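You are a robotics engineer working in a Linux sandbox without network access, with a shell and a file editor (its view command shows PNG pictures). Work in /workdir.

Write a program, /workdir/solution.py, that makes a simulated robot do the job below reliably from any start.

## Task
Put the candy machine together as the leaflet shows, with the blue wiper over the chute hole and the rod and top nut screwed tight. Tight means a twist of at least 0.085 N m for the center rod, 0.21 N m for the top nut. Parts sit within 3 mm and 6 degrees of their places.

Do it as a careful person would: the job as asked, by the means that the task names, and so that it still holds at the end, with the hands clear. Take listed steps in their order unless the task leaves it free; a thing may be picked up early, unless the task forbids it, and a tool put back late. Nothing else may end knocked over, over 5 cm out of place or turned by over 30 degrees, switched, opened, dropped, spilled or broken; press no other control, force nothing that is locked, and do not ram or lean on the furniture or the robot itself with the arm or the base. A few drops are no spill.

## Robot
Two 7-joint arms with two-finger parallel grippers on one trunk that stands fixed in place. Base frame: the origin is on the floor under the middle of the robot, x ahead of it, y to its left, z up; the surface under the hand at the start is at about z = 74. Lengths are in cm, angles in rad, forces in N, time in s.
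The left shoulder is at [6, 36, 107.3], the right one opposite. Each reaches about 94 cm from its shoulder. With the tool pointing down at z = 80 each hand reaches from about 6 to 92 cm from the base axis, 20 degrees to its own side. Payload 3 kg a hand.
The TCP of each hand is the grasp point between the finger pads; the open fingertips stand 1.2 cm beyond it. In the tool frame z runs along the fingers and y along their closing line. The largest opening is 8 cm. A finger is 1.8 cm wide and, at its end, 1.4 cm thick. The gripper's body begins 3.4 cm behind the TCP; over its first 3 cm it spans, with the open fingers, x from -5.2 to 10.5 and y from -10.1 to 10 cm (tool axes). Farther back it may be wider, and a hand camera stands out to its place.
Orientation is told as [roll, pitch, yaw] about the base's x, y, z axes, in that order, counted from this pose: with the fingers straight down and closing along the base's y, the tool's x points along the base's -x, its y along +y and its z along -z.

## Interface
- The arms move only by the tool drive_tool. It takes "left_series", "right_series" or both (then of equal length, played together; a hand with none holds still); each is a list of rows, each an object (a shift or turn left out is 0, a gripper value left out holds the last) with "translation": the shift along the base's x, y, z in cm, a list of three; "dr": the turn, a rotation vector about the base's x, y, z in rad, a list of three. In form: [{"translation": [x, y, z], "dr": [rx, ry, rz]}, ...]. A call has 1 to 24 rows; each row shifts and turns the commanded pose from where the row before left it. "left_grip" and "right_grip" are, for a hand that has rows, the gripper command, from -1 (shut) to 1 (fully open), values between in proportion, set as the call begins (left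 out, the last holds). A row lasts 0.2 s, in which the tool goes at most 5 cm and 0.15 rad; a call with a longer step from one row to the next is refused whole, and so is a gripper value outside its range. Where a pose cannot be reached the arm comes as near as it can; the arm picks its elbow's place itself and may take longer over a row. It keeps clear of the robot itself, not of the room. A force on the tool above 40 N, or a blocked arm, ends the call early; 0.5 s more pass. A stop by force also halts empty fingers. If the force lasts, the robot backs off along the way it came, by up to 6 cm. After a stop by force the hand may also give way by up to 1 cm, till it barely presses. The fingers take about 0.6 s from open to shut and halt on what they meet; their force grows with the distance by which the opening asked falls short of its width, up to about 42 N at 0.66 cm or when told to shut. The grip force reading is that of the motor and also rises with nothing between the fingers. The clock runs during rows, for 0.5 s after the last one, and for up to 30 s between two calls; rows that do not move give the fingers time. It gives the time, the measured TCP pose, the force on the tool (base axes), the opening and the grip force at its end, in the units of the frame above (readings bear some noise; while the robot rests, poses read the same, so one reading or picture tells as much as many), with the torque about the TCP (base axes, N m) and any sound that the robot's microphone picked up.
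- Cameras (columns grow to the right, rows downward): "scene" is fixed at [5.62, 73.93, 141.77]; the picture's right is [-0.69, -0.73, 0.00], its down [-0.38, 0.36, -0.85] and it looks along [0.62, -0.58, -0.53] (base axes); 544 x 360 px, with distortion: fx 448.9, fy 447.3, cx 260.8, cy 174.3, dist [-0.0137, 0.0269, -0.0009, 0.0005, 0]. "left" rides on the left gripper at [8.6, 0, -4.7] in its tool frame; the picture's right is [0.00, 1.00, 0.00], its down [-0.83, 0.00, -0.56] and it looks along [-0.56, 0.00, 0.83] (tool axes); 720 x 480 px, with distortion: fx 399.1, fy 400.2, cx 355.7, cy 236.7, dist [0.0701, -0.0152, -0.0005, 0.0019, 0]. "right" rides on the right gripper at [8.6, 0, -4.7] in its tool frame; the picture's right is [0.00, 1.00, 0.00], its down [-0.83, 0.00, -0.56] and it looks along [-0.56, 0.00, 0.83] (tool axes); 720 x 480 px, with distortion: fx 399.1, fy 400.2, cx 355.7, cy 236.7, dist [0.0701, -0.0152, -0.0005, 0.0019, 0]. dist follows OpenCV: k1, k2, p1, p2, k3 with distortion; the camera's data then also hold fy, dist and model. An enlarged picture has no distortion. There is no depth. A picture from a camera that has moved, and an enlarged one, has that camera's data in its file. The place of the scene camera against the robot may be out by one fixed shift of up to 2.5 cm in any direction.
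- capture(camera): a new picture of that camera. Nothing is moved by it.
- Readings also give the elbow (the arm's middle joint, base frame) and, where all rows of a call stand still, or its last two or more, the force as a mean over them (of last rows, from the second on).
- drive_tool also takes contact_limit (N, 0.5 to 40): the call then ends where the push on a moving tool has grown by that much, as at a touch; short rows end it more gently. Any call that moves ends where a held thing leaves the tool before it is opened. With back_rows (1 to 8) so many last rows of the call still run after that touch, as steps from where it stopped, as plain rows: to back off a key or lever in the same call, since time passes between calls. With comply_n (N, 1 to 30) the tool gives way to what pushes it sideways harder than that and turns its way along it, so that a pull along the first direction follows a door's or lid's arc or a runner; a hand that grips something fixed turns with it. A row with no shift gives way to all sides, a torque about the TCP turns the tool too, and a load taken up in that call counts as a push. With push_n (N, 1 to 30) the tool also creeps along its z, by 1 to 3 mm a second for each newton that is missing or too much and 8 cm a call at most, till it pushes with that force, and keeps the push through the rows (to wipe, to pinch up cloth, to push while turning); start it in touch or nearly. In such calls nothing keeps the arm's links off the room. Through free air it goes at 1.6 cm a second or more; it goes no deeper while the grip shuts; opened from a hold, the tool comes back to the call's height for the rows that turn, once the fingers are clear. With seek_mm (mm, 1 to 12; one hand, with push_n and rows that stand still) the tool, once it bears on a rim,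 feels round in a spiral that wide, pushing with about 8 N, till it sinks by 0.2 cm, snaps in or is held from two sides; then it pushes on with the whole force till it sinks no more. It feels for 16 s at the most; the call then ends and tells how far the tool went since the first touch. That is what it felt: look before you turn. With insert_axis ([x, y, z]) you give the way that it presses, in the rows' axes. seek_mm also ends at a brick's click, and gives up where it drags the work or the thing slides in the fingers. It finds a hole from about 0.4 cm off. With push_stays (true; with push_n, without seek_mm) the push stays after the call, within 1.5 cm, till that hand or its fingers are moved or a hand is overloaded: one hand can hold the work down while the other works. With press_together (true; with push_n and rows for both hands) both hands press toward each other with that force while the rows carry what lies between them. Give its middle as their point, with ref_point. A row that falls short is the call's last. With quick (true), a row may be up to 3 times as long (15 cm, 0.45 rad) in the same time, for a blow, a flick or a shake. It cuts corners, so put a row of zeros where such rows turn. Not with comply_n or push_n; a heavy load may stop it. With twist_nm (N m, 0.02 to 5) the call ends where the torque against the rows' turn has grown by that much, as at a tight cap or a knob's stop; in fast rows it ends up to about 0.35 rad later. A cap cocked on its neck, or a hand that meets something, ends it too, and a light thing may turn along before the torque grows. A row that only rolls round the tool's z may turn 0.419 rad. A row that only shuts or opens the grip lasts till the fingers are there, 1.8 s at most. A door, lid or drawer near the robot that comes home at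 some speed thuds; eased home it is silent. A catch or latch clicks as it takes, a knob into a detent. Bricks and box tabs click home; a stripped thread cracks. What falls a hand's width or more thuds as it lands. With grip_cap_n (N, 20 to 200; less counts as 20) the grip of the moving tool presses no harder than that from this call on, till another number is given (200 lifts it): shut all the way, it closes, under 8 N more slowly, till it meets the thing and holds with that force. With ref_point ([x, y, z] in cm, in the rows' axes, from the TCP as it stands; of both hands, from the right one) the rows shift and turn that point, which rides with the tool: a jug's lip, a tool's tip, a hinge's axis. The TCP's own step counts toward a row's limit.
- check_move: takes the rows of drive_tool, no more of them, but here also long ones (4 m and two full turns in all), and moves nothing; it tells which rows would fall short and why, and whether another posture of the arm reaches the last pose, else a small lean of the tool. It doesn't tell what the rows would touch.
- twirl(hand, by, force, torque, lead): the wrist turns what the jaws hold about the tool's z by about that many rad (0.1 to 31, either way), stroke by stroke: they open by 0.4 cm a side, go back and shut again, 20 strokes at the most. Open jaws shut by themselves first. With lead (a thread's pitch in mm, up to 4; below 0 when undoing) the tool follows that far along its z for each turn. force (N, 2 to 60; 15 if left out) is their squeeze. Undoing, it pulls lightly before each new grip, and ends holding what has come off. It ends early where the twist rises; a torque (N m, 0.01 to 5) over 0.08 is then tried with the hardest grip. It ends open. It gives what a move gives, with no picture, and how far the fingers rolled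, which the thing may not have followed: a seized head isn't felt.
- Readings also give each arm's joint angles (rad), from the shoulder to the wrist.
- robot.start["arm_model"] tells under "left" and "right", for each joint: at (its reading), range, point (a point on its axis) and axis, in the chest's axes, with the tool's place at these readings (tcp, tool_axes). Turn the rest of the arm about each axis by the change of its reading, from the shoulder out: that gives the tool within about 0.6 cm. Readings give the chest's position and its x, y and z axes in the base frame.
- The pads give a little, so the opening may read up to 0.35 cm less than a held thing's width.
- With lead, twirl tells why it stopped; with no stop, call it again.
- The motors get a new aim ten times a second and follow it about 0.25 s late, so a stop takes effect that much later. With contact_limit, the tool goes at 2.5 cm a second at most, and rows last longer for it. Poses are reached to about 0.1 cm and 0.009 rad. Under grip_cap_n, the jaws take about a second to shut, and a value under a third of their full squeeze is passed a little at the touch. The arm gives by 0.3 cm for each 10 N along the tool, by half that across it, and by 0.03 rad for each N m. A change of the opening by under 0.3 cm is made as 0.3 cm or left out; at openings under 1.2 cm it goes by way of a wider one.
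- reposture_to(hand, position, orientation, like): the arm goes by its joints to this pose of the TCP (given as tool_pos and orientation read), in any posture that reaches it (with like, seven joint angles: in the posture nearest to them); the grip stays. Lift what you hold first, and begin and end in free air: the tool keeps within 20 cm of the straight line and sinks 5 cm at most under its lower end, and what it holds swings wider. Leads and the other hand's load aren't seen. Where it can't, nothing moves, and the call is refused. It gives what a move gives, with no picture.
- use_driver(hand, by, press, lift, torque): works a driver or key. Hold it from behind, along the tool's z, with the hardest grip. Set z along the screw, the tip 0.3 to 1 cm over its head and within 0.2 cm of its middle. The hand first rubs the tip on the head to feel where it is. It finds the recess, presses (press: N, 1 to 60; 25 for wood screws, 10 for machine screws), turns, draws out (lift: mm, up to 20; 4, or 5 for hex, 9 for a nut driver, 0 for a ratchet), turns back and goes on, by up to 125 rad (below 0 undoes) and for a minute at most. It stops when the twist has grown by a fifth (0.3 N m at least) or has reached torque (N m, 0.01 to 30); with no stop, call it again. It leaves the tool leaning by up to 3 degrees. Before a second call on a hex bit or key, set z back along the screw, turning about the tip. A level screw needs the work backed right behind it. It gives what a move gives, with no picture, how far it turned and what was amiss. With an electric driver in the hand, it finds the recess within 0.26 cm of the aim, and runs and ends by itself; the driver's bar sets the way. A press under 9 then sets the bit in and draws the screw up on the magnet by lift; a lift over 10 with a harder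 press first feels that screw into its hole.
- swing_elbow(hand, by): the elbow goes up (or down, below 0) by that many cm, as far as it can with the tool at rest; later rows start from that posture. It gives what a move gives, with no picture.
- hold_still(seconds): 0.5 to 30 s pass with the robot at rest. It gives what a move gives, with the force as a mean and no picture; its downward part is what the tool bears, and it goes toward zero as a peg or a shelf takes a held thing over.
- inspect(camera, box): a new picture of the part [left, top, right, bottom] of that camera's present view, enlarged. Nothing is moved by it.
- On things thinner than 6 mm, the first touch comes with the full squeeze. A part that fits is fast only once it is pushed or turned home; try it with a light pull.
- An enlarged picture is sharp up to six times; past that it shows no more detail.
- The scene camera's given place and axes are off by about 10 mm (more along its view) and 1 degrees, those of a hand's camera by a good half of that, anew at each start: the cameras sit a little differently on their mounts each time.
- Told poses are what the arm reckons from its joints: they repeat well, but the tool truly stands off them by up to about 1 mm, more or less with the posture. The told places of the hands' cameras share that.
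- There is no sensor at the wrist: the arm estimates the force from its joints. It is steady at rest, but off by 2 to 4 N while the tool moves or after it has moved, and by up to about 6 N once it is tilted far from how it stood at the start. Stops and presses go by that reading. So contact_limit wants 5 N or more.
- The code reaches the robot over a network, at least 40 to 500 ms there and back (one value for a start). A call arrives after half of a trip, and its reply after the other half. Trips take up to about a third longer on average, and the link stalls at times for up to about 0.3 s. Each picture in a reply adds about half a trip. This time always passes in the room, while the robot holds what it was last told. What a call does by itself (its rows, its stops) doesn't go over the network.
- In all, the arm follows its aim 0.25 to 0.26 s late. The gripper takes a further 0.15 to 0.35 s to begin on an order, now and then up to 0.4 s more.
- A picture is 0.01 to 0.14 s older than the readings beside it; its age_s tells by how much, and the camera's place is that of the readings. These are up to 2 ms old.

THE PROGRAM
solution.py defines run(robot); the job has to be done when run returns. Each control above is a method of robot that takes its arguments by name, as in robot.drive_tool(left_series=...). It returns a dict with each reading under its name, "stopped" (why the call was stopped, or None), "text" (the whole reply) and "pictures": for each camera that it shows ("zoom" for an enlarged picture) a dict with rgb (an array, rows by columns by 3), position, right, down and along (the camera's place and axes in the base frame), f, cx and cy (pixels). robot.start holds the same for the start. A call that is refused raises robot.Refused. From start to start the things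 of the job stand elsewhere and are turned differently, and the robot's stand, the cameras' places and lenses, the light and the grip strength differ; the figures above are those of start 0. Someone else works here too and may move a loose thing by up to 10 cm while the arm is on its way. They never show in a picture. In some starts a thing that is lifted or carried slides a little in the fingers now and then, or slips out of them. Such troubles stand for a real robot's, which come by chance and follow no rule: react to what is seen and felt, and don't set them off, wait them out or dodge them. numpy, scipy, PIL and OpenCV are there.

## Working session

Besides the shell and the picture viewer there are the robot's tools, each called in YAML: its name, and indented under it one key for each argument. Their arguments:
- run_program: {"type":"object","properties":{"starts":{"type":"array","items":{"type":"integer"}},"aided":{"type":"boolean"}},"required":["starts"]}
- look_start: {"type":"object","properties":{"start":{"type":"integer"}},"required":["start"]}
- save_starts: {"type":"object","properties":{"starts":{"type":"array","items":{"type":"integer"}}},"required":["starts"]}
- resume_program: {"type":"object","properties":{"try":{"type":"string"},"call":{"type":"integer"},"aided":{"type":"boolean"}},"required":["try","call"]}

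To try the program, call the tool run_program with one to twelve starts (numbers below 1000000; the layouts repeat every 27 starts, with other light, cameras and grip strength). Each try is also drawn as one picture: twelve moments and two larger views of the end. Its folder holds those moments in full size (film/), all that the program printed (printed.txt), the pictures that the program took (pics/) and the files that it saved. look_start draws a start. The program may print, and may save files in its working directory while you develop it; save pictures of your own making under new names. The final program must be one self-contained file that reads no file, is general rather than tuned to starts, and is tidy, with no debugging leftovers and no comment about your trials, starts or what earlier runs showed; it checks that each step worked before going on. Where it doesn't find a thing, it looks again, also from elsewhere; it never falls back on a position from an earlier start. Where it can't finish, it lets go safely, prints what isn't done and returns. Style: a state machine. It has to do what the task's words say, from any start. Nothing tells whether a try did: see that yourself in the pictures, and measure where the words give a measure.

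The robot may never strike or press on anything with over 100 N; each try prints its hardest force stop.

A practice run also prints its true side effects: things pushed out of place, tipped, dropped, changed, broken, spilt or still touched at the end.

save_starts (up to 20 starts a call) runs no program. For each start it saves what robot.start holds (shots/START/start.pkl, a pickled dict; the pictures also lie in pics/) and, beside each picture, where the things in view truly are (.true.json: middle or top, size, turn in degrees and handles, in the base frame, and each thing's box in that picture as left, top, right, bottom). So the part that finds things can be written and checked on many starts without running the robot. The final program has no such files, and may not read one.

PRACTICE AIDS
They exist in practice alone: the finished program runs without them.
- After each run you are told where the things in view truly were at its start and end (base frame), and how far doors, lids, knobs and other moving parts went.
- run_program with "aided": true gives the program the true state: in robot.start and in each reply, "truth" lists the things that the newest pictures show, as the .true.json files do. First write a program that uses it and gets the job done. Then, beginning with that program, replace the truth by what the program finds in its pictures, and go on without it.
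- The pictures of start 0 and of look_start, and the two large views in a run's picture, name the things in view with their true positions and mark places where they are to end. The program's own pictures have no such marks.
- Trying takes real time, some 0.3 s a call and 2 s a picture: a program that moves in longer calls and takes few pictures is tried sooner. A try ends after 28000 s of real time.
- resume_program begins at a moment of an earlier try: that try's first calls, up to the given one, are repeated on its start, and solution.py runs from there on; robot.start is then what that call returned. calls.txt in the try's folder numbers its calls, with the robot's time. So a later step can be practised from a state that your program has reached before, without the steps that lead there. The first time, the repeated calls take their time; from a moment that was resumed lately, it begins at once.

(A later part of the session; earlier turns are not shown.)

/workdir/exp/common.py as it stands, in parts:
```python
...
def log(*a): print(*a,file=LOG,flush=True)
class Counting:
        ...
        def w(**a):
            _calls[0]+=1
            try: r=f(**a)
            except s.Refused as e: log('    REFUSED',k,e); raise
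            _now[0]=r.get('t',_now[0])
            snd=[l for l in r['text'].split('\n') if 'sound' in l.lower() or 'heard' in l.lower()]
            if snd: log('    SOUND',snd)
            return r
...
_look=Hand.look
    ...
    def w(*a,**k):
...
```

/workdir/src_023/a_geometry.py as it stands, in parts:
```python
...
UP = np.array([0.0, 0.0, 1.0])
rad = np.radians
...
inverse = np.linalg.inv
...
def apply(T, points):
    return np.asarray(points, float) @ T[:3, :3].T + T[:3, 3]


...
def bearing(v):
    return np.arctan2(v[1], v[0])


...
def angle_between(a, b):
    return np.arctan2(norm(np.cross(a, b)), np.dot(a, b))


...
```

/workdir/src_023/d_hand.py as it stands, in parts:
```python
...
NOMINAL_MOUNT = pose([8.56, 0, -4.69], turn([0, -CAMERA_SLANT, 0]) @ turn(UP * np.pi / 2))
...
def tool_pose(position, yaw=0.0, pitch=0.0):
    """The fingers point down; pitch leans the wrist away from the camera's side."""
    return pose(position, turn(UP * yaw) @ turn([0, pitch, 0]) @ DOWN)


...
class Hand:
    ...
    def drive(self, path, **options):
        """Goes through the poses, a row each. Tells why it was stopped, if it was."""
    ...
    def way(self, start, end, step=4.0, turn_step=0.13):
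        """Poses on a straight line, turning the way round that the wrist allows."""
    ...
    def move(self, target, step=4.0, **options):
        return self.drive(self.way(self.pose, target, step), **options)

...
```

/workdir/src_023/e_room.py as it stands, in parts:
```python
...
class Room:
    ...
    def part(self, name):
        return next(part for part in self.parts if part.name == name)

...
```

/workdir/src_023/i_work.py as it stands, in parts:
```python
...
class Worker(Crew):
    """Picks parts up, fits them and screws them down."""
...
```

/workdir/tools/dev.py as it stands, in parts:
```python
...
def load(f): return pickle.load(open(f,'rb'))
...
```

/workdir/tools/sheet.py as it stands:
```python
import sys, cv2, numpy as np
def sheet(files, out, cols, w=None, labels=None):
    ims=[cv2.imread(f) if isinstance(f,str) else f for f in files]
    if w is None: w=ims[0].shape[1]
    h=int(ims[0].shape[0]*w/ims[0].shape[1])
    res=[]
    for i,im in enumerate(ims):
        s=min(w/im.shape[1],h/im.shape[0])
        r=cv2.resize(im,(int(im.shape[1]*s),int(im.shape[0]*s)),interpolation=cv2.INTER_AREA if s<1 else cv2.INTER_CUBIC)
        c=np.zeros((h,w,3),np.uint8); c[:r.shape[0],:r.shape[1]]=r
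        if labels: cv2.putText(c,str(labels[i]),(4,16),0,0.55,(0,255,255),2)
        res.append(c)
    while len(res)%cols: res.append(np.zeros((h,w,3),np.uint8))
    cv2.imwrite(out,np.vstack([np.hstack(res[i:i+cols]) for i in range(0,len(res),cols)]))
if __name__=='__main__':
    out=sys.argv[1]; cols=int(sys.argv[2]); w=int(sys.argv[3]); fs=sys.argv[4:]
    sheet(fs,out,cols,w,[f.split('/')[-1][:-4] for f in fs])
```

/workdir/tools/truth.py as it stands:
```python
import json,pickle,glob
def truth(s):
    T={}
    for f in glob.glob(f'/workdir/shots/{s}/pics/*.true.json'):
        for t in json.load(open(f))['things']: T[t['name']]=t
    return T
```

View /workdir/runs/023_start54/film.png

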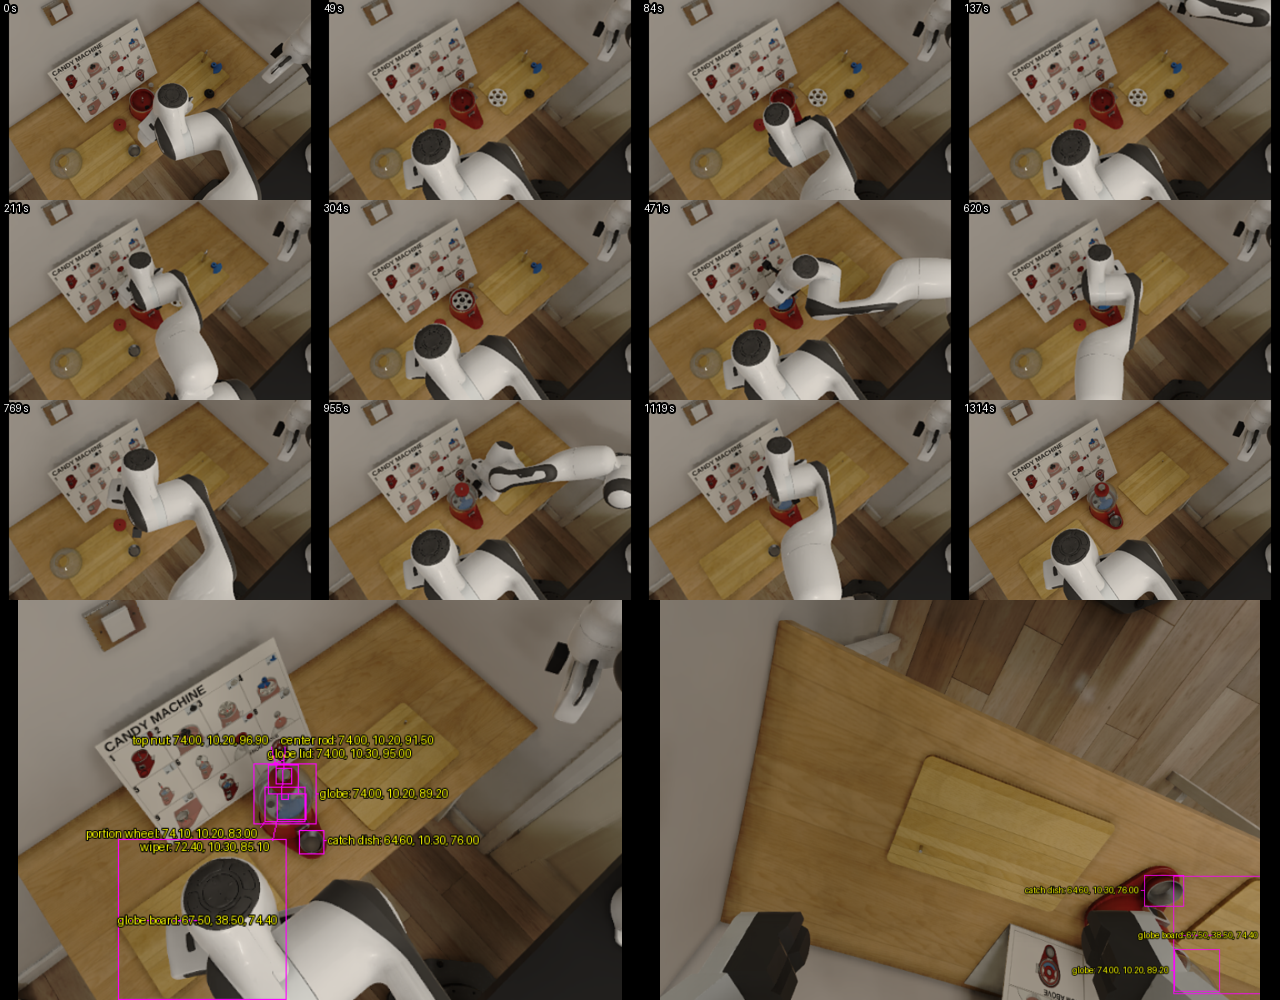

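```bash
cd /workdir && grep -n "leant" runs/023_*/log.txt | cut -c1-300; grep -n "leant" runs/023_*/printed.txt runs/023_*/calls.txt | head -5; awk '/== PICK wheel/,/== CHOOSE wheel call 2[6-9]/' runs/023_start54/log.txt | cut -c1-230 | head -110
```

```text
runs/023_start54/log.txt:749:    r drive2  c668 t=1000 at [ 49.99 -34.02 112.28] w=4.61 g=0 F=[ 0.3 -0.3  0.1] M=[-0.01  0.01  0.03] e=7 off [-0.01 -0.   -0.02]  ['the right forearm leant on something, up to 24 N']
runs/023_start54/log.txt:750:    r swing_elbow {'by': 20} c669 t=1001 at [ 50.   -33.99 112.28] w=4.61 g=0 F=[0.7 0.1 0.2] M=[0.01 0.06 0.02] e=5 stopped=None | ['the right forearm leant on something, up to 9 N']
== PICK wheel call 173 t=209
 > pick wheel
 > reach_round wheel
    l drive1 left_grip=0.375 c174 t=211 at [73.93 10.23 90.03] w=5.54 g=0 F=[ 0.5 -0.1  0. ] M=[-0.17  0.08 -0.32] e=-10 off [-0.07  0.05 -0.03]  
    l drive19  c176 t=216 at [67.11 -5.37 83.66] w=5.54 g=0 F=[ 0.5 -0.4  0.1] M=[-0.09  0.12  0.01] e=-14 off [-0.05  0.03 -0.03]  
    l go True [67.2 -5.4 83.7] lean 0 yaw -84 off 0.07 swing 11 j=[ 0.4  0.9  0.2  1.4 -0.2  0.9 -0.8]
  refine wheel v[33] s=0.92 [67.157 -5.443 74.868] lean 0.1@27 yaw -9.1 d [ 0.018 -0.029 -0.125] r [ 0.  -0.  -0.1] (0.2s)
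    l drive10 contact_limit=7.0 c179 t=220 at [67.11 -5.4  79.05] w=5.54 g=0 F=[1.2 0.7 0.4] M=[-0.31  0.16  0.  ] e=-15 off [-0.05  0.03 -0.02]  
    l drive3 contact_limit=7.0 c180 t=221 at [67.16 -5.42 78.32] w=5.54 g=0 F=[ 1.5  1.  -0.2] M=[-0.14  0.11 -0.09] e=-15 off [-0.04  0.04 -0.05]  
    l drive4 contact_limit=7.0 c181 t=222 at [67.22 -5.45 77.96] w=5.54 g=0 F=[ 1.2  1.3 -0.4] M=[-0.21  0.12 -0.04] e=-15 off [0.01 0.02 0.04]  
    l drive3 contact_limit=7.0 c182 t=224 at [67.16 -5.45 77.56] w=5.54 g=0 F=[ 1.2  0.1 -0.4] M=[-0.06  0.13 -0.02] e=-15 off [-0.    0.02 -0.01]  
    l drive1 left_grip=-1.0 grip_cap_n=40 c183 t=225 at [67.16 -5.45 77.57] w=3.60 g=30 F=[ 1.1  0.  -0.4] M=[-0.06  0.11  0.  ] e=-15 off [-0.    0.02 -0.  ]  
 > lift_clear
    l drive5 contact_limit=15 c184 t=227 at [67.15 -5.44 79.07] w=3.60 g=30 F=[ 0.6 -0.1 -1.7] M=[-0.04  0.28 -0.32] e=-15 off [-0.01  0.03 -0.  ]  
    l drive4  c185 t=228 at [67.14 -5.41 83.06] w=3.60 g=30 F=[-0.3 -0.1 -1. ] M=[-0.26  0.19 -0.18] e=-14 off [-0.03  0.05 -0.01]  
  refine wheel v[34] s=0.87 [67.127 -5.405 80.334] lean 0.1@10 yaw -9.0 d [-0.01  -0.002 -0.023] r [0.  0.  0.1] (0.1s)
  search wheel v[34] s=0.87 [67.127 -5.405 80.335] lean 0.2@9 yaw -9.0 d [-0.01  -0.002 -0.023] r [0. 0. 0.] (0.6s)
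== FIT wheel call 187 t=229
 > carry
    l drive11  c189 t=233 at [73.93 10.15 93.75] w=3.60 g=30 F=[ 0.  -0.5 -1.3] M=[-0.14  0.12 -0.31] e=-5 off [-0.03  0.01  0.03]  
    l go True [74.  10.1 93.7] lean 0 yaw -135 off 0.04 swing 15 j=[ 0.1  0.7  0.4  1.4 -0.3  1.1 -1.9]
 > aim
    l drive1 contact_limit=7.0 c190 t=234 at [73.93 10.18 93.73] w=3.60 g=29 F=[ 0.2 -0.4 -1.3] M=[-0.16  0.11 -0.28] e=-5 off [-0.03  0.04  0.01]  
  refine wheel v[35] s=0.83 [73.966 10.196 91.027] lean 0.3@163 yaw -60.1 d [ 0.005 -0.002  0.002] r [-0.  -0.  -0.1] (0.1s)
  search wheel v[35] s=0.83 [73.966 10.196 91.027] lean 0.3@163 yaw -60.1 d [ 0.005 -0.002  0.002] r [-0.  -0.  -0.1] (0.7s)
  search machine v[36] s=0.73 [73.99  10.196 74.032] lean 0.1@-98 yaw 179.1 d [0.017 0.038 0.013] r [ 0.1 -0.  -0.9] (0.8s)
  refine machine v[36, 37] s=0.76 [73.994 10.195 74.028] lean 0.1@-107 yaw 179.7 d [0.02  0.037 0.009] r [ 0.1 -0.  -0.3] (0.4s)
  refine machine v[36, 37] s=0.76 [73.986 10.198 74.031] lean 0.1@-76 yaw 179.2 d [-0.004  0.002 -0.002] r [0.  0.  0.1] (0.4s)
 > lower
    l drive11 contact_limit=7.0 c197 t=243 at [73.93 10.18 88.3 ] w=3.60 g=30 F=[ 0.5 -0.3 -0.5] M=[-0.22  0.1  -0.04] e=-6 off [-0.04  0.02 -0.03]  
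    l drive3 contact_limit=7.0 c198 t=244 at [73.95 10.23 87.62] w=3.60 g=30 F=[ 0.2  0.1 -0.8] M=[-0.25  0.03  0.05] e=-6 off [-0.04  0.08 -0.01]  
    l drive4 contact_limit=7.0 c199 t=246 at [73.9  10.1  87.15] w=3.60 g=30 F=[ 0.   0.6 -1.4] M=[-0.19  0.11 -0.05] e=-6 off [-0.09  0.01 -0.03]  
    l drive3 contact_limit=7.0 c200 t=248 at [73.97 10.21 86.85] w=3.24 g=29 F=[-0.2  0.9 -0.9] M=[-0.26  0.   -0.04] e=-6 off [-0.06  0.06  0.02]  
    l drive8 contact_limit=7.0 c201 t=250 at [74.03 10.19 86.49] w=3.24 g=29 F=[ 0.1  0.5 -0.2] M=[-0.23  0.06 -0.03] e=-6 off [-0.    0.04  0.36] STOP stopped in row 8 (left hand): TOUCH 
  refine wheel v[38] s=0.30 [73.995 10.155 83.765] lean 0.5@69 yaw -60.0 d [-0.063 -0.051 -0.021] r [-0.4  0.3 -0. ] (0.1s)
  search wheel v[38] s=0.57 [73.894 10.054 83.748] lean 0.6@-157 yaw -62.3 d [-0.165 -0.152 -0.039] r [ 0.3 -0.4 -2.3] (0.6s)
  search wheel v[38] s=0.86 [73.893 10.053 83.75 ] lean 0.5@-162 yaw -76.4 d [-0.165 -0.153 -0.037] r [  0.3  -0.3 -16.4] (0.8s)
    l drive2 push_n=8 seek_mm=3 insert_axis=[0, 0, -1] c204 t=270 at [74.17 10.37 84.55] w=3.24 g=29 F=[ 0.7 -0.1  0.6] M=[-0.23  0.05 -0.08] e=-5 off [ 0.14  0.18 -1.94] STOP stopped in row 2 (left hand): it sank and bears again,
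    l drive12 contact_limit=7.0 c205 t=272 at [74.19 10.35 84.54] w=3.24 g=29 F=[0.8 0.1 0.2] M=[-0.25  0.06 -0.06] e=-5 off [ 0.02 -0.02  0.58] STOP stopped in row 9 (left hand): TOUCH 
 > let_go
    l drive1 left_grip=0.1100000000000001 c206 t=274 at [74.19 10.34 84.53] w=4.44 g=0 F=[ 0.8  0.  -0.2] M=[-0.24  0.07 -0.06] e=-5 off [ 0.   -0.01 -0.01]  
    l drive6  c207 t=275 at [74.28 10.53 90.6 ] w=4.44 g=0 F=[ 1.5  0.8 -0.5] M=[-0.22  0.18 -0.17] e=-5 off [-0.02 -0.01  0.06]  
== CHECK wheel call 207 t=275
 > sight_seated wheel
  search machine v[39] s=0.71 [73.977 10.187 74.021] lean 0.1@-100 yaw -176.5 d [-0.012  0.005 -0.008] r [ 0.1 -0.   3.8] (0.8s)
  refine machine v[39, 40] s=0.73 [73.971 10.182 74.019] lean 0.1@-82 yaw 179.2 d [-0.019 -0.    -0.009] r [ 0.1  0.  -0.4] (0.4s)
  refine machine v[39, 40] s=0.73 [73.972 10.185 74.02 ] lean 0.1@-83 yaw -176.7 d [-0.006 -0.002 -0.   ] r [ 0.   0.  -0.1] (0.4s)
  refine wheel v[41] s=0.93 [74.066 10.253 81.786] lean 0.1@-9 yaw -74.6 d [ 0.076  0.116 -0.022] r [ 1.4 -0.8  1. ] (0.2s)
  search wheel v[41] s=0.93 [74.065 10.252 81.785] lean 0.1@-9 yaw -74.6 d [ 0.075  0.115 -0.023] r [ 1.4 -0.8  1. ] (0.7s)
  SEAT wheel [ 0.129 -0.033  0.248]
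!! TROUBLE the wheel is 0.13 cm beside its seat, -0.03 cm above it and 14 degrees off
== RECOVER wheel call 213 t=281
 > withdraw
    l drive1 left_grip=0.4850000000000001 c214 t=283 at [74.27 10.54 90.55] w=5.95 g=0 F=[ 1.5  0.7 -0.5] M=[-0.22  0.18 -0.17] e=-5 off [0. 0. 0.]  
    l drive6 contact_limit=14.0 c215 t=286 at [74.4  10.72 96.53] w=5.95 g=0 F=[ 0.1 -0.5 -1.8] M=[-0.13  0.01 -0.3 ] e=-5 off [ 0.03 -0.   -0.02]  
 > withdraw
== LOCATE wheel call 215 t=286
 > find_machine
 > measure_machine
    l drive6  c217 t=288 at [ 78.02  21.48 110.25] w=5.95 g=0 F=[1.5 0.  0.1] M=[-0.02  0.18  0.01] e=-3 off [ 0.01  0.08 -0.02]  
    l go True [ 78.   21.4 110.3] lean 4 yaw -120 off 0.09 swing 11 j=[ 0.   0.6  0.3  1.1 -0.3  1.4 -1.8]
  search machine v[43] s=0.74 [74.011 10.245 74.06 ] lean 0.5@-155 yaw 179.3 d [0.038 0.08  0.041] r [ 0.2 -0.4  0. ] (0.9s)
    l drive14  c223 t=295 at [75.41  8.64 95.69] w=5.95 g=0 F=[ 0.7  0.4 -0.9] M=[-0.08  0.29 -0.07] e=-4 off [ 0.02 -0.04  0.  ]  
    l swing_elbow {'by': 20} c224 t=296 at [75.42  8.69 95.73] w=5.95 g=0 F=[ 0.4  0.4 -0.4] M=[-0.06  0.15 -0.09] e=-5 stopped=None | []
    l drive1  c225 t=297 at [75.36  8.64 95.59] w=5.95 g=0 F=[ 0.3  0.8 -0.4] M=[-0.06  0.16 -0.24] e=-5 off [-0.03 -0.04 -0.1 ]  
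    l go True [75.4  8.7 95.7] lean 4 yaw 150 off 0.11 swing 19 j=[ 0.   0.7  0.5  1.4 -0.3  1.  -3.1]
  refine machine v[43, 44] s=0.62 [73.972 10.172 73.98 ] lean 0.2@176 yaw 178.9 d [-0.039 -0.073 -0.081] r [-0.  -0.2 -0.3] (0.4s)
== FIND wheel call 227 t=298
 > find_again wheel
 > find_at_seat wheel
    l drive26  c230 t=305 at [ 49.96  34.02 112.24] w=5.95 g=0 F=[1.  0.2 0.7] M=[-0.28  0.1  -0.21] e=-2 off [-0.04  0.04 -0.06]  
    l go True [ 50.   34.  112.3] lean 6 yaw -25 off 0.08 swing 3 j=[-0.2 -0.3  0.2  2.2  0.   1.3 -0.4]
    r drive12  c232 t=308 at [ 66.46   2.11 104.17] w=4.01 g=0 F=[ 0.6 -0.5  1.3] M=[0.06 0.25 0.03] e=-12 off [-0.05  0.06 -0.04]  
    r go True [ 66.5   2.  104.2] lean 6 yaw 45 off 0.09 swing 2 j=[ 0.6  0.5 -0.1  1.5  0.1  1.1 -0.3]
    r drive12  c236 t=313 at [ 49.94 -34.03 112.31] w=4.01 g=0 F=[ 0.  -2.4  0.9] M=[ 0.35 -0.05 -0.17] e=3 off [-0.06 -0.01  0.01]  
    r go True [ 50.  -34.  112.3] lean 6 yaw 25 off 0.06 swing 5 j=[ 0.4 -0.3 -0.3  2.2 -0.1  1.3 -0.3]
    l drive8  c238 t=315 at [ 66.24  17.41 103.38] w=5.95 g=0 F=[ 0.5 -0.1  0.2] M=[-0.18  0.03 -0.07] e=-2 off [ 0.02 -0.   -0.08]  
    l go True [ 66.2  17.4 103.5] lean 6 yaw -45 off 0.09 swing 5 j=[-0.   0.2  0.3  1.9 -0.   0.9 -0.5]
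  <lambda> wheel v[45, 46] s=0.94 [74.003 10.255 81.887] lean 0.1@23 yaw 45.6  (3.8s)
== CHOOSE wheel call 240 t=316
== PICK wheel call 240 t=316
 > pick wheel
 > reach_round wheel
    l drive1 left_grip=0.375 c241 t=323 at [ 66.23  17.45 103.41] w=5.54 g=0 F=[ 0.5 -0.3  0.3] M=[-0.06  0.02 -0.03] e=-2 off [ 0.01  0.04 -0.05]  
    l drive10  c243 t=325 at [74.01 10.27 90.46] w=5.54 g=0 F=[0. 0. 0.] M=[-0.28  0.08 -0.01] e=-5 off [-0.    0.01 -0.13]  
    l go True [74.  10.3 90.6] lean 0 yaw -104 off 0.13 swing 18 j=[ 0.1  0.8  0.4  1.4 -0.3  1.  -1.3]
  refine wheel v[47] s=0.93 [74.051 10.236 81.789] lean 0.2@16 yaw 45.4 d [ 0.048 -0.019 -0.099] r [-0.   0.1 -0.2] (0.1s)
    l drive10 contact_limit=7.0 c246 t=329 at [74.02 10.28 85.93] w=5.54 g=0 F=[0.3 0.1 0.4] M=[-0.16  0.21 -0.16] e=-5 off [-0.03  0.04 -0.06]  
    l drive3 contact_limit=7.0 c247 t=331 at [74.1  10.24 85.25] w=5.54 g=0 F=[0.4 0.6 0. ] M=[-0.22  0.22 -0.15] e=-5 off [ 0.02  0.03 -0.04]  
    l drive4 contact_limit=7.0 c248 t=332 at [74.06 10.17 84.78] w=5.54 g=0 F=[0.7 1.4 0. ] M=[-0.26  0.23 -0.17] e=-5 off [ 0.02 -0.04 -0.06]  
    l drive3 contact_limit=7.0 c249 t=333 at [74.02 10.33 84.45] w=5.54 g=0 F=[1.2 1.1 0.3] M=[-0.15  0.25 -0.16] e=-5 off [-0.02  0.06 -0.04]  
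    l drive1 left_grip=-1.0 grip_cap_n=40 c250 t=335 at [74.02 10.33 84.43] w=3.72 g=30 F=[1.2 1.1 0.2] M=[-0.15  0.25 -0.15] e=-5 off [-0.02  0.06 -0.06]  
 > lift_clear
    l drive19 contact_limit=15 c251 t=339 at [74.04 10.24 93.65] w=3.72 g=30 F=[ 0.8 -1.  -0.4] M=[-0.01  0.02 -0.23] e=-5 off [-0.   -0.03 -0.03]  
  refine wheel v[48] s=0.85 [74.015 10.163 90.97 ] lean 0.2@15 yaw 45.4 d [-0.056  0.017 -0.038] r [ 0. -0. -0.] (0.1s)
  search wheel v[48] s=0.85 [74.015 10.163 90.97 ] lean 0.2@17 yaw 45.4 d [-0.056  0.017 -0.038] r [ 0. -0. -0.] (0.6s)
== FIT wheel call 253 t=340
 > carry
    l drive16  c255 t=345 at [74.01 10.21 93.53] w=3.72 g=30 F=[ 0.1  0.5 -0.4] M=[-0.15 -0.04 -0.15] e=-2 off [-0.02  0.07 -0.1 ]  
    l swing_elbow {'by': 20} c256 t=346 at [74.   10.17 93.56] w=3.72 g=30 F=[ 0.4 -0.6 -2. ] M=[ 0.05  0.11 -0.12] e=-4 stopped=None | []
    l drive1  c257 t=347 at [74.08 10.12 93.61] w=3.72 g=30 F=[ 0.9 -1.1 -1.3] M=[ 0.04  0.18 -0.23] e=-4 off [ 0.05 -0.02 -0.02]  
    l go True [74.  10.1 93.6] lean 0 yaw 150 off 0.06 swing 19 j=[ 0.   0.7  0.4  1.4 -0.3  1.1 -3.1]
 > aim
    l drive1 contact_limit=7.0 c258 t=348 at [74.09 10.12 93.64] w=3.72 g=30 F=[ 0.9 -1.  -1.3] M=[ 0.03  0.19 -0.24] e=-4 off [ 0.06 -0.02  0.01]  
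  refine wheel v[49] s=0.80 [74.027 10.156 90.981] lean 0.1@-70 yaw -60.8 d [-0.003 -0.002 -0.009] r [ 0.  -0.   0.1] (0.1s)
  search wheel v[49] s=0.80 [74.027 10.156 90.982] lean 0.1@-73 yaw -60.8 d [-0.003 -0.002 -0.009] r [ 0.  -0.   0.1] (0.7s)
  search machine v[50] s=0.79 [74.044 10.188 74.009] lean 0.2@-154 yaw -173.0 d [0.071 0.016 0.029] r [ 0.1 -0.2  8. ] (0.8s)
  refine machine v[50, 51] s=0.82 [74.034 10.188 74.013] lean 0.1@-147 yaw 178.9 d [0.062 0.016 0.034] r [ 0.1 -0.1 -0. ] (0.3s)
  refine machine v[50, 51] s=0.81 [74.045 10.194 74.014] lean 0.2@-147 yaw -172.9 d [0.001 0.006 0.006] r [ 0.  -0.   0.1] (0.3s)
 > lower
```

```bash
cd /workdir && cat > /tmp/w1.py <<'E'
from dev import *
import re,os
rows={}
for run in sorted(glob.glob('/workdir/runs/02[23]_*')):
    for f in sorted(glob.glob(run+'/s*_fit_*.state')):
        S=load(f); name=f.split('_')[-1][:-6]
        for o in S['objs'][3:5]:
            if o['load']:
                H=inverse(o['hold']); c=H[:3,1]
                # widths until next state
                L=open(run+'/log.txt').read().split(f'== FIT {name} call {S["calls"]} ')[1].split('let_go')[0].split('\n==')[0]
                ws=[float(x) for x in re.findall(o['side'][0]+r' drive.*? w=(\S+)',L)]
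                rows.setdefault(name,[]).append((np.degrees(bearing(c)-np.pi/2),o['width'],min(ws or [0]),np.degrees(angle_between(H[:3,2],-UP)),run[-2:]))
for k,v in rows.items():
    per={'gear':60,'wheel':60,'wiper':180}.get(k)
    print(k,' | '.join((f'{(a+per/2)%per-per/2:.0f}: ' if per else '')+f'{w:.2f}'+(f'->{w2:.2f}({r})' if w-w2>0.04 else '')+(f' p{p:.0f}' if p>5 else '') for a,w,w2,p,r in sorted(v,key=lambda x:abs((x[0]+per/2)%per-per/2) if per else x[1])))
E
tools/py /tmp/w1.py
```

```text
gear 0: 2.16 p10 | -0: 2.13 p20 | -0: 2.11 p30 | -0: 2.12->0.00(35) p20 | -0: 2.14 p10 | 0: 2.12 p20 | -0: 2.14 p30 | -0: 2.15 p20 | -0: 2.14 p20 | -0: 2.13 p20 | -0: 2.13 | 0: 2.14 p30 | 0: 2.16 | -0: 2.13 p11 | -0: 2.15 | -0: 2.16->2.11(27)
wheel -0: 3.24 p20 | 0: 3.24 p20 | 0: 3.26 p30 | 0: 3.21 p20 | 14: 3.58 p10 | -15: 3.59 | 15: 3.61->3.57(56) p10 | 15: 3.59 p10 | 15: 3.58 p9 | -15: 3.60->3.24(54) | -30: 3.72 | -30: 3.71 p20 | -30: 3.74 p10 | -30: 3.73 p10 | -30: 3.73 p10
wiper -0: 2.52 p23 | -1: 2.51 p19 | -1: 2.52 p11 | -15: 2.50 p21 | 29: 2.41 p19 | 30: 2.42 p11 | -30: 2.43->0.00(43) p40 | 30: 2.43 p11 | -45: 2.52 p29 | 60: 2.45 p21 | 60: 2.44 p19 | 60: 2.43 p10 | -61: 2.44 p20 | -76: 2.51 | 89: 2.51 p20
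rod 1.33 p30 | 1.35 p11 | 1.35 p21 | 1.36 p11 | 1.36 p20 | 1.36 p20 | 1.36 p10 | 1.37 p21 | 1.37 p21 | 1.38 p11 | 1.39 p20 | 1.40 p21 | 1.40 p21 | 1.40 p10
globe 5.28 | 5.29 | 5.29 | 5.33->5.29(40) p20 | 5.33 | 5.34 p30 | 5.35 p20 | 5.35 p20 | 5.36 p10 | 5.36 p40 | 5.37 p20 | 5.38
lid 5.57 p20 | 5.57 | 5.64->5.56(43) p20 | 5.64->5.57(46) | 5.64->5.59(53) | 5.65 | 5.66->5.62(40) p10 | 5.66 | 5.67 p10 | 5.68 | 5.74 p20 | 5.75 p11
nut 2.61 | 2.62 | 2.62 p10 | 2.62 p32 | 2.62 | 2.64 p10 | 2.67 p19 | 2.69->2.65(62) p20 | 2.69 p10 | 2.70 | 2.70 p31 | 2.74 p33
dish 5.13 p30 | 5.13 p28 | 5.13 p30 | 5.18 p29 | 5.18 p30 | 5.23 p29 | 5.24 p30 | 5.24 p55 | 5.24 p30 | 5.26 p30 | 5.27 p30 | 5.28 p56 | 5.28 p34 | 5.29 p30 | 5.29 p56 | 5.29 p31
```

```bash
cd /workdir && awk '/== PICK wiper/,/== CHOOSE rod|== PICK rod/' runs/022_start43/log.txt | grep -v "refine machine\|search machine\| go True" | cut -c1-200 | sed -n '8,52p'; echo; awk '/== PICK gear/,/== FIND/' runs/022_start35/log.txt | grep -v "refine machine\|search machine\| go True" | cut -c1-200 | sed -n '10,48p'
```

```text
    r drive10 contact_limit=7.0 c221 t=309 at [ 65.48 -36.37  77.96] w=4.40 g=0 F=[-2.   0.9 -1.5] M=[-0.11 -0.32 -0.02] off [-0.01 -0.01 -0.03]  
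    r drive3 contact_limit=7.0 c222 t=311 at [ 65.68 -36.78  77.48] w=4.40 g=0 F=[-0.8  2.  -2. ] M=[-0.21 -0.11 -0.07] off [-0.02 -0.03  0.03]  
    r drive3 contact_limit=7.0 c223 t=312 at [ 65.82 -36.98  77.12] w=4.40 g=0 F=[-1.7  1.4 -0.4] M=[-0.11 -0.14 -0.08] off [-0.01  0.01  0.01]  
    r drive4 contact_limit=7.0 c224 t=313 at [ 65.94 -37.29  76.87] w=4.40 g=0 F=[-0.9  1.9 -1.5] M=[-0.18 -0.28 -0.16] off [ 0.   -0.06  0.03]  
    r drive1 right_grip=-1.0 grip_cap_n=40 c225 t=315 at [ 65.94 -37.29  76.86] w=2.43 g=42 F=[-0.8  1.8 -1.6] M=[-0.2  -0.28 -0.18] off [ 0.   -0.06  0.02]  
 > lift_clear
    r drive5 contact_limit=15 c226 t=316 at [ 65.92 -37.25  78.35] w=2.43 g=42 F=[-1.8  2.  -2.6] M=[-0.03 -0.26 -0.19] off [-0.02 -0.02  0.01]  
    r drive4  c227 t=318 at [ 65.06 -35.48  81.63] w=2.43 g=42 F=[ 0.   0.2 -3. ] M=[-0.06 -0.15 -0.21] off [0.   0.02 0.  ]  
  refine wiper v[42] s=0.88 [ 65.073 -35.426  79.71 ] lean 0.4@172 yaw 146.9 d [ 0.023 -0.013  0.001] r [-0.  -0.1 -0.1] (0.0s)
  search wiper v[42] s=0.87 [ 65.069 -35.43   79.712] lean 0.3@149 yaw 146.5 d [ 0.018 -0.017  0.003] r [-0.1  0.  -0.6] (0.4s)
== FIT wiper call 229 t=319
 > carry
    SOUND ['heard: thud']
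!! TROUBLE the wiper slipped out of the fingers
== RECOVER wiper call 231 t=322
 > withdraw
 > withdraw
    r drive1 right_grip=-0.625 c232 t=323 at [ 70.63 -19.4   90.84] w=1.51 g=0 F=[-1.3  1.5 -0.7] M=[-0.23 -0.07 -0.29] off [ 0.    0.01 -0.02]  
    r drive7 contact_limit=14.0 c233 t=326 at [ 68.18 -16.51  95.62] w=1.51 g=0 F=[-0.1  1.2 -1.9] M=[-0.16 -0.26 -0.2 ] off [-0.05  0.01  0.08]  
 > find_machine
 > measure_machine
    r drive17  c235 t=330 at [ 40.89 -34.03 112.35] w=1.51 g=0 F=[-2.  -1.  -0.7] M=[ 0.2  -0.09  0.14] off [-0.11 -0.03  0.04]  
    l drive10  c237 t=333 at [ 68.07  13.68 110.81] w=4.78 g=0 F=[-0.8 -1.9 -1.8] M=[ 0.29 -0.07 -0.22] off [-0.09 -0.01 -0.06]  
    l drive12  c243 t=341 at [74.25  3.26 96.1 ] w=4.78 g=0 F=[-2.  -1.5 -2. ] M=[ 0.1  -0.18 -0.03] off [-0.04 -0.04 -0.01]  
== FIND wiper call 245 t=342
 > find_again wiper
    l drive14  c247 t=347 at [ 40.89  34.03 112.27] w=4.78 g=0 F=[-1.8 -3.  -1.5] M=[ 0.43 -0.21 -0.21] off [-0.11  0.03 -0.04]  
    r drive9  c249 t=349 at [ 65.77 -22.84 103.31] w=1.51 g=0 F=[-2.9 -0.2 -2.4] M=[-0.02 -0.11  0.28] off [-0.02  0.06 -0.03]  
    r drive20  c253 t=355 at [ 76.48 -20.23 103.38] w=1.51 g=0 F=[-1.8  0.  -1.5] M=[0.02 0.04 0.02] off [-0.   -0.02  0.04]  
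 > find_part wiper
    r drive4  c257 t=359 at [ 68.78 -26.34  96.89] w=1.51 g=0 F=[-0.6  0.9 -1.2] M=[0.1  0.2  0.09] off [-0.05 -0.02  0.01]  
    r drive14  c261 t=364 at [ 60.15 -32.38  96.9 ] w=1.51 g=0 F=[ 0.8  1.1 -2.1] M=[-0.04  0.25 -0.03] off [-0.04 -0.04  0.02]  
  recognise wiper v[48, 49] s=0.90 [ 65.31  -25.74   75.017] lean 13.2@179 yaw 163.0  (3.8s)
== CHOOSE wiper call 263 t=365
== PICK wiper call 263 t=365
 > pick wiper
 > reach_round wiper
    l drive1 left_grip=0.10000000000000009 c264 t=371 at [ 40.93  33.99 112.27] w=4.37 g=0 F=[-1.6 -0.5 -2.9] M=[ 0.13  0.01 -0.25] off [-0.07 -0.01 -0.04]  
    r drive1 right_grip=0.10000000000000009 c265 t=372 at [ 60.17 -32.35  96.9 ] w=4.40 g=0 F=[ 0.7  1.  -2.1] M=[0.01 0.25 0.  ] off [-0.02 -0.01  0.02]  
    r drive8  c267 t=375 at [ 40.93 -33.98 112.36] w=4.40 g=0 F=[-2.1  0.5 -1.6] M=[0.   0.04 0.  ] off [-0.07  0.02  0.05]  
    l drive29  c270 t=382 at [ 61.61 -25.15  81.89] w=4.37 g=0 F=[-1.1 -2.1 -2.6] M=[ 0.09 -0.27  0.31] off [-0.07 -0.02 -0.02]  
  refine wiper v[50] s=0.89 [ 65.349 -25.781  75.058] lean 13.6@179 yaw 163.5 d [ 0.039 -0.04   0.041] r [-0.2 -0.5  0.5] (0.1s)
    l drive9 contact_limit=7.0 c273 t=386 at [ 64.09 -25.56  78.09] w=4.37 g=0 F=[-2.1 -1.6 -2.3] M=[ 0.03 -0.34  0.23] off [-0.    0.05 -0.07]  
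    l drive3 contact_limit=7.0 c274 t=388 at [ 64.44 -25.75  77.54] w=4.37 g=0 F=[-2.2 -2.1 -0.6] M=[ 0.2  -0.31  0.43] off [-0.03 -0.02 -0.03]  
    l drive4 contact_limit=7.0 c275 t=389 at [ 64.66 -25.74  77.25] w=4.37 g=0 F=[-1.  -0.8 -3. ] M=[-0.07 -0.16  0.19] off [-0.08 -0.02  0.05]  

    r drive3 contact_limit=7.0 c135 t=182 at [ 76.87 -28.27  77.98] w=4.00 g=0 F=[0.7 1.8 0.4] M=[-0.14 -0.09 -0.02] off [-0.02 -0.01  0.  ]  
    r drive1 right_grip=-1.0 grip_cap_n=40 c136 t=183 at [ 76.87 -28.26  77.99] w=2.14 g=25 F=[0.5 1.7 0.7] M=[-0.12 -0.08 -0.01] off [-0.02 -0.    0.01]  
 > lift_clear
    r drive5 contact_limit=15 c137 t=185 at [ 76.92 -28.29  79.49] w=2.14 g=25 F=[ 2.1  1.7 -0.9] M=[-0.12 -0.11  0.02] off [ 0.03 -0.03  0.01]  
    r drive4  c138 t=186 at [ 77.17 -27.28  83.32] w=2.14 g=26 F=[ 0.   2.7 -0.7] M=[-0.39 -0.11  0.21] off [-0.04  0.    0.02]  
  refine gear v[26] s=0.86 [ 77.211 -27.343  80.209] lean 0.1@-50 yaw 13.0 d [ 0.019 -0.033  0.003] r [ 0.1 -0.1 -0.1] (0.1s)
  search gear v[26] s=0.86 [ 77.211 -27.343  80.212] lean 0.2@-61 yaw 12.9 d [ 0.019 -0.034  0.006] r [ 0.1 -0.1 -0.1] (0.7s)
== FIT gear call 140 t=187
 > carry
    r drive20  c142 t=193 at [78.85  5.14 94.  ] w=2.14 g=25 F=[ 0.9  0.1 -1.3] M=[ 0.09 -0.06 -0.02] off [ 0.01  0.02 -0.03]  
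    r swing_elbow {'by': 20} c143 t=194 at [78.85  5.13 93.98] w=2.14 g=25 F=[ 1.3  2.1 -1.4] M=[-0.14  0.08 -0.11] stopped=None | []
    r drive1  c144 t=195 at [78.84  5.13 94.1 ] w=2.14 g=26 F=[ 1.5  1.2 -1.3] M=[-0.03  0.14 -0.1 ] off [0.   0.01 0.07]  
 > aim
    r drive1 contact_limit=7.0 c145 t=196 at [78.84  5.13 94.08] w=2.14 g=25 F=[ 1.6  1.3 -1.3] M=[-0.05  0.15 -0.09] off [0.   0.01 0.05]  
  refine gear v[27] s=0.84 [78.874  5.12  90.988] lean 0.1@64 yaw 120.0 d [ 0.01  -0.009  0.01 ] r [ 0.  -0.  -0.1] (0.1s)
  search gear v[27] s=0.84 [78.874  5.12  90.988] lean 0.1@62 yaw 120.0 d [ 0.01  -0.009  0.01 ] r [ 0.  -0.  -0.1] (0.7s)
 > lower
    r drive7 contact_limit=7.0 c152 t=204 at [78.9   5.06 90.8 ] w=2.14 g=25 F=[ 0.7  0.3 -0.9] M=[-0.05 -0.02  0.01] off [-0.05 -0.02  0.  ]  
    r drive3 contact_limit=7.0 c153 t=206 at [79.06  5.05 90.1 ] w=2.14 g=26 F=[ 1.5  0.4 -1.4] M=[-0.12  0.07 -0.07] off [ 0.04 -0.05  0.  ]  
    r drive4 contact_limit=7.0 c154 t=207 at [79.    5.09 89.68] w=2.14 g=26 F=[ 0.9  1.6 -0.8] M=[-0.24 -0.09  0.1 ] off [ 0.03 -0.03  0.03]  
    r drive3 contact_limit=7.0 c155 t=208 at [79.    5.11 89.34] w=2.14 g=26 F=[ 0.   2.2 -0.9] M=[-0.38 -0.17 -0.04] off [0.02 0.   0.04]  
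    r drive8 contact_limit=7.0 c156 t=210 at [79.05  5.13 88.65] w=2.14 g=25 F=[ 0.8  1.6 -1.2] M=[-0.17  0.02  0.03] off [0.07 0.02 0.05]  
    r drive15 contact_limit=7.0 c157 t=214 at [79.03  5.12 84.42] w=2.14 g=25 F=[ 0.8 -1.2  0.9] M=[ 0.16 -0.09  0.22] off [0.05 0.01 0.17]  
    r drive19 contact_limit=7.0 c158 t=217 at [79.01  5.12 84.4 ] w=2.14 g=25 F=[ 1.7  1.1 -1.3] M=[-0.01 -0.04  0.11] off [0.03 0.01 1.07] STOP stopped in row 13 (right hand): TOUCH 
    r drive2 push_n=8 seek_mm=3 insert_axis=[0, 0, -1] c159 t=232 at [79.19  4.76 84.32] w=2.14 g=25 F=[ 1.8  1.3 -0.4] M=[-0.03 -0.02  0.1 ] off [ 0.18 -0.36 -0.08] STOP stopped in row 2 (right hand)
!! TROUBLE the gear does not go down into its seat
== RECOVER gear call 159 t=232
 > withdraw
 > withdraw
    r swing_elbow {'by': 20} c160 t=234 at [79.2   4.74 84.33] w=2.14 g=25 F=[ 0.7  2.1 -0.4] M=[-0.02 -0.1   0.15] stopped=None | []
    r drive1 right_grip=-1.0 c161 t=234 at [79.2   4.74 84.33] w=2.14 g=25 F=[ 0.7  1.4 -0.7] M=[-0.02 -0.12  0.15] off [0. 0. 0.]  
 > lift_clear
    r drive20 contact_limit=15 c162 t=239 at [79.19  4.72 94.11] w=2.14 g=25 F=[ 1.6  1.3 -1.3] M=[0.03 0.   0.07] off [-0.01 -0.02  0.01]  
 > find_machine
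 > measure_machine
    r drive23  c164 t=244 at [ 40.98 -34.01 112.29] w=2.12 g=24 F=[-0.5  2.9  0.2] M=[-0.37 -0.29  0.1 ] off [-0.03 -0.01  0.  ]  
    l drive10  c166 t=247 at [ 68.28  13.33 111.08] w=8.00 g=0 F=[-4.1 -0.5 -0.7] M=[-0.01 -0.36 -0.07] off [ 0.03 -0.02  0.07]  
    l drive12  c172 t=254 at [74.52  3.01 96.27] w=8.00 g=0 F=[-1.5  2.7  0.5] M=[-0.33 -0.15  0.02] off [-0.04 -0.04 -0.03]  
== FIT gear call 174 t=255
```

```bash
cd /workdir && python - <<'E'
s=open('tools/sim.py').read()
s=s.replace("def _look(h,","import dev\nfor _k in 'refine search machine_guesses table_bounds patches recognise recognise_at_seat plain_spots'.split(): setattr(dev,_k,globals()[_k])\ndef _look(h,")
s=s.replace("exec(os.environ['PRE'])","exec(os.environ['PRE'],vars(dev))")
open('tools/sim.py','w').write(s)
E
export OMP_NUM_THREADS=1 OPENBLAS_NUM_THREADS=1; time tools/py tools/sim.py 0,2
```

```text
0/0 FAIL t=625+12 e=2.8 (PICK gear y=49 j=[ 0.3 -0.3 -0.3  2.2 -0.1  1.3 -0.3]) sw=5 j2=-0.35 hh=18 out=0
    [SCREW rod] HIT left -1
    screw: the fingers missed the rod
    not done: the rod is not screwed tight
    not done: the globe is not in its place
    not done: the lid is not in its place
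    not done: the nut is not in its place
2/0 FAIL t=629+12 e=2.6 (SCREW rod y=49 j=[ 0.3 -0.3 -0.2  2.2 -0.1  1.3 -0.3]) sw=2 j2=-0.32 hh=25 out=0
    [SCREW rod] HIT left -1
    screw: the fingers missed the rod
    not done: the rod is not screwed tight
    not done: the globe is not in its place
    not done: the lid is not in its place
    not done: the nut is not in its place
real	0m12.840s
user	0m24.317s
sys	0m0.668s
```

```bash
cd /workdir && python - <<'E'
s=open('tools/sim.py').read()
s=s.replace("p is s.job.part)","p.name==s.job.part.name)").replace("p or s.job.part,0.0","p or s.job.part and s.true.part(s.job.part.name),0.0").replace("if w==0 and np","if w==0 and s.job.part and np")
open('tools/sim.py','w').write(s)
E
export OMP_NUM_THREADS=1 OPENBLAS_NUM_THREADS=1; time tools/py tools/sim.py all
```

```text
0/0 ok t=1145+34 e=4.1 (LOCATE nut y=50 j=[ 0.5 -0.3 -0.4  2.2 -0.2  1.3 -0.3]) sw=16 j2=-0.35 hh=17 out=1
1/0 ok t=1025+21 e=11.6 (PICK nut y=32 j=[-0.4  0.5 -0.4  2.4 -0.1  0.6 -0.7]) sw=5 j2=-0.85 hh=22 out=0
2/0 ok t=1214+34 e=7.0 (FINISH dish y=53 j=[ 0.7 -0.4 -0.6  2.2 -0.2  1.3 -0.2]) sw=22 j2=-0.42 hh=9 out=1
    [FINISH dish] ELBOW at wall
3/0 ok t=1091+22 e=3.1 (SURVEY  y=44 j=[-0.1  0.9 -0.   1.2  0.1  1.1 -1.2]) sw=4 j2=-0.32 hh=20 out=0
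4/0 ok t=1042+23 e=1.9 (SURVEY  y=48 j=[-0.3  0.3  0.4  2.  -0.2  0.8 -3.2]) sw=5 j2=-0.44 hh=19 out=0
5/0 ok t=1091+23 e=4.6 (SURVEY  y=46 j=[-0.4  0.3  0.4  2.  -0.2  0.8 -3.1]) sw=22 j2=-0.34 hh=27 out=0
6/0 FAIL t=292+3 e=-0.6 (SURVEY  y=36 j=[-0.  -0.3  0.1  2.3 -0.1  1.2 -1. ]) sw=0 j2=-0.39 hh=46 out=0
    survey: the base is nowhere to be seen
    not done: the gear is not in its place
    not done: the wheel is not in its place
    not done: the wiper is not in its place
    not done: the rod is not in its place
7/0 ok t=1117+21 e=1.8 (SCREW rod y=43 j=[ 0.2 -0.3 -0.2  2.2 -0.1  1.3 -0.3]) sw=19 j2=-0.33 hh=30 out=0
8/0 ok t=1058+23 e=4.8 (PICK wiper y=46 j=[-0.3  0.7  0.2  2.   0.   0.6 -1.9]) sw=11 j2=-0.67 hh=22 out=0
9/0 ok t=1068+23 e=5.3 (SURVEY  y=41 j=[-0.4  0.5  0.3  1.7 -0.2  0.9 -3. ]) sw=11 j2=-0.51 hh=25 out=0
10/0 ok t=1052+23 e=1.8 (SURVEY  y=48 j=[-0.3  0.4  0.5  1.9 -0.2  0.8 -3.1]) sw=4 j2=-0.32 hh=21 out=0
11/0 ok t=1059+22 e=3.9 (PICK wheel y=50 j=[ 0.5 -0.3 -0.4  2.2 -0.2  1.3 -0.3]) sw=11 j2=-0.38 hh=22 out=0
12/0 ok t=1042+23 e=2.6 (SCREW rod y=49 j=[ 0.3 -0.3 -0.2  2.2 -0.1  1.3 -0.3]) sw=5 j2=-0.35 hh=16 out=0
13/0 ok t=1085+22 e=4.5 (PICK gear y=51 j=[ 0.5 -0.3 -0.4  2.2 -0.2  1.3 -0.2]) sw=13 j2=-0.34 hh=19 out=0
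14/0 ok t=1056+23 e=4.1 (FINISH dish y=50 j=[ 0.5 -0.3 -0.4  2.2 -0.2  1.3 -0.3]) sw=5 j2=-0.33 hh=18 out=0
15/0 ok t=1067+24 e=4.3 (SURVEY  y=46 j=[-0.2  0.7  0.2  1.4 -0.3  1.  -1.8]) sw=8 j2=-0.31 hh=17 out=0
16/0 ok t=1100+22 e=3.2 (FINISH dish y=44 j=[ 0.4 -0.3 -0.3  2.2 -0.1  1.3 -0.3]) sw=11 j2=-0.35 hh=22 out=0
17/0 ok t=1076+24 e=4.0 (FINISH dish y=45 j=[ 0.5 -0.3 -0.4  2.2 -0.2  1.3 -0.3]) sw=14 j2=-0.38 hh=10 out=0
18/0 ok t=1078+23 e=3.1 (SURVEY  y=49 j=[-0.3  0.6  0.4  1.3 -0.3  1.2 -1.9]) sw=16 j2=-0.36 hh=24 out=0
19/0 ok t=1053+22 e=1.1 (SCREW rod y=47 j=[ 0.2 -0.3 -0.1  2.2 -0.1  1.3 -0.3]) sw=8 j2=-0.43 hh=22 out=0
20/0 ok t=1047+23 e=4.4 (PICK gear y=46 j=[ 0.5 -0.3 -0.4  2.2 -0.2  1.3 -0.3]) sw=6 j2=-0.34 hh=17 out=0
21/0 ok t=1078+23 e=2.5 (SURVEY  y=49 j=[-0.2  0.5  0.3  1.6 -0.3  1.1 -1.9]) sw=16 j2=-0.40 hh=21 out=0
22/0 FAIL t=326+4 e=0.3 (SURVEY  y=37 j=[ 0.1 -0.3 -0.   2.3 -0.1  1.3 -0.9]) sw=16 j2=-0.35 hh=29 out=0
    survey: the base is nowhere to be seen
    not done: the gear is not in its place
    not done: the wheel is not in its place
    not done: the wiper is not in its place
    not done: the rod is not in its place
23/0 ok t=1070+24 e=5.1 (FINISH dish y=41 j=[ 0.6 -0.3 -0.5  2.2 -0.2  1.3 -0.2]) sw=12 j2=-0.35 hh=18 out=0
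    fit: no way leads to the next place
24/0 ok t=1047+22 e=2.6 (SURVEY  y=49 j=[-0.2  0.7  0.2  1.3 -0.2  1.1 -1.8]) sw=3 j2=-0.34 hh=17 out=0
25/0 ok t=1109+22 e=3.3 (SURVEY  y=44 j=[-0.3  0.5  0.5  1.7 -0.3  0.9 -3.2]) sw=13 j2=-0.35 hh=22 out=0
26/0 ok t=1062+24 e=4.0 (FINISH dish y=45 j=[ 0.5 -0.3 -0.4  2.2 -0.2  1.3 -0.3]) sw=7 j2=-0.51 hh=13 out=0
real	5m10.062s
user	9m56.645s
sys	0m2.788s
```

```bash
cd /workdir && sed -n 1,22p runs/023_start76/log.txt | cut -c1-150 | grep -v drive; cat > /tmp/h1.py <<'E'
from sim import *
for reach,inn,dz,pitch,yaw in ((44,2,5,.1,25),(52,2,3,.1,25),(52,5,3,.1,25),(54,4,2,.1,25),(52,4,3,0,25),(52,4,3,-.1,25),(52,4,3,0,40)):
    out=[]
    for n in range(27):
        s=Sim(n,0); w=Worker(s); seen=[]
        for h in w.hands:
            T=tool_pose(h.shoulder+[reach,-inn*h.outward,dz],-h.outward*rad(yaw),pitch); h.move(T) if 0 else 0
            q=s.q[h.side]
            for X in h.way(h.pose,T): q=s.ik(h.side,q,X)[0]
            c=apply(inverse(T@NOMINAL_MOUNT),apply(s.true.machine,[0,0,5])); seen.append(c[:2]/c[2])
        out.append(min(max(abs(c[0])/.89,c[1]/.42,-c[1]/.59) for c in seen))
    print(reach,inn,dz,pitch,yaw,q.round(2),'worst view',np.round(sorted(out)[-5:],2))
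E
tools/py /tmp/h1.py
```

```text
== PREPARE  call 0 t=0
  cal left 0.85 [ 8.819 -0.076 -4.555]
  cal right 0.89 [ 7.889  0.593 -4.79 ]
== SURVEY  call 26 t=27
 > find_machine
    l go True [ 50.   34.  112.3] lean 6 yaw -25 off 0.02 swing 2 j=[ 0.2 -0.3 -0.1  2.2 -0.1  1.3 -0.3]
 > measure_machine
    l go True [ 65.3  11.3 111.1] lean 4 yaw -45 off 0.05 swing 1 j=[ 0.4  0.3  0.   1.5 -0.   1.4 -0.4]
44 2 5 0.1 25 [ 0.1  -0.3  -0.04  2.24 -0.05  1.29 -0.35] worst view [0.94 0.94 0.94 1.   1.  ]
52 2 3 0.1 25 [ 0.08 -0.05 -0.02  2.03 -0.04  1.26 -0.37] worst view [0.79 0.79 0.79 0.86 0.86]
52 5 3 0.1 25 [ 0.1  -0.04  0.01  2.02 -0.03  1.26 -0.32] worst view [0.74 0.75 0.75 0.81 0.82]
54 4 2 0.1 25 [ 0.08  0.02  0.    1.97 -0.04  1.25 -0.34] worst view [0.73 0.73 0.73 0.8  0.81]
52 4 3 0 25 [ 0.1  -0.1  -0.02  2.1  -0.    1.14 -0.36] worst view [0.55 0.55 0.61 0.62 0.62]
52 4 3 -0.1 25 [ 0.11 -0.15 -0.04  2.18  0.03  1.02 -0.39] worst view [0.42 0.42 0.49 0.49 0.78]
52 4 3 0 40 [ 0.13 -0.1  -0.05  2.1  -0.01  1.14 -0.62] worst view [0.64 0.64 0.73 0.73 0.77]
```

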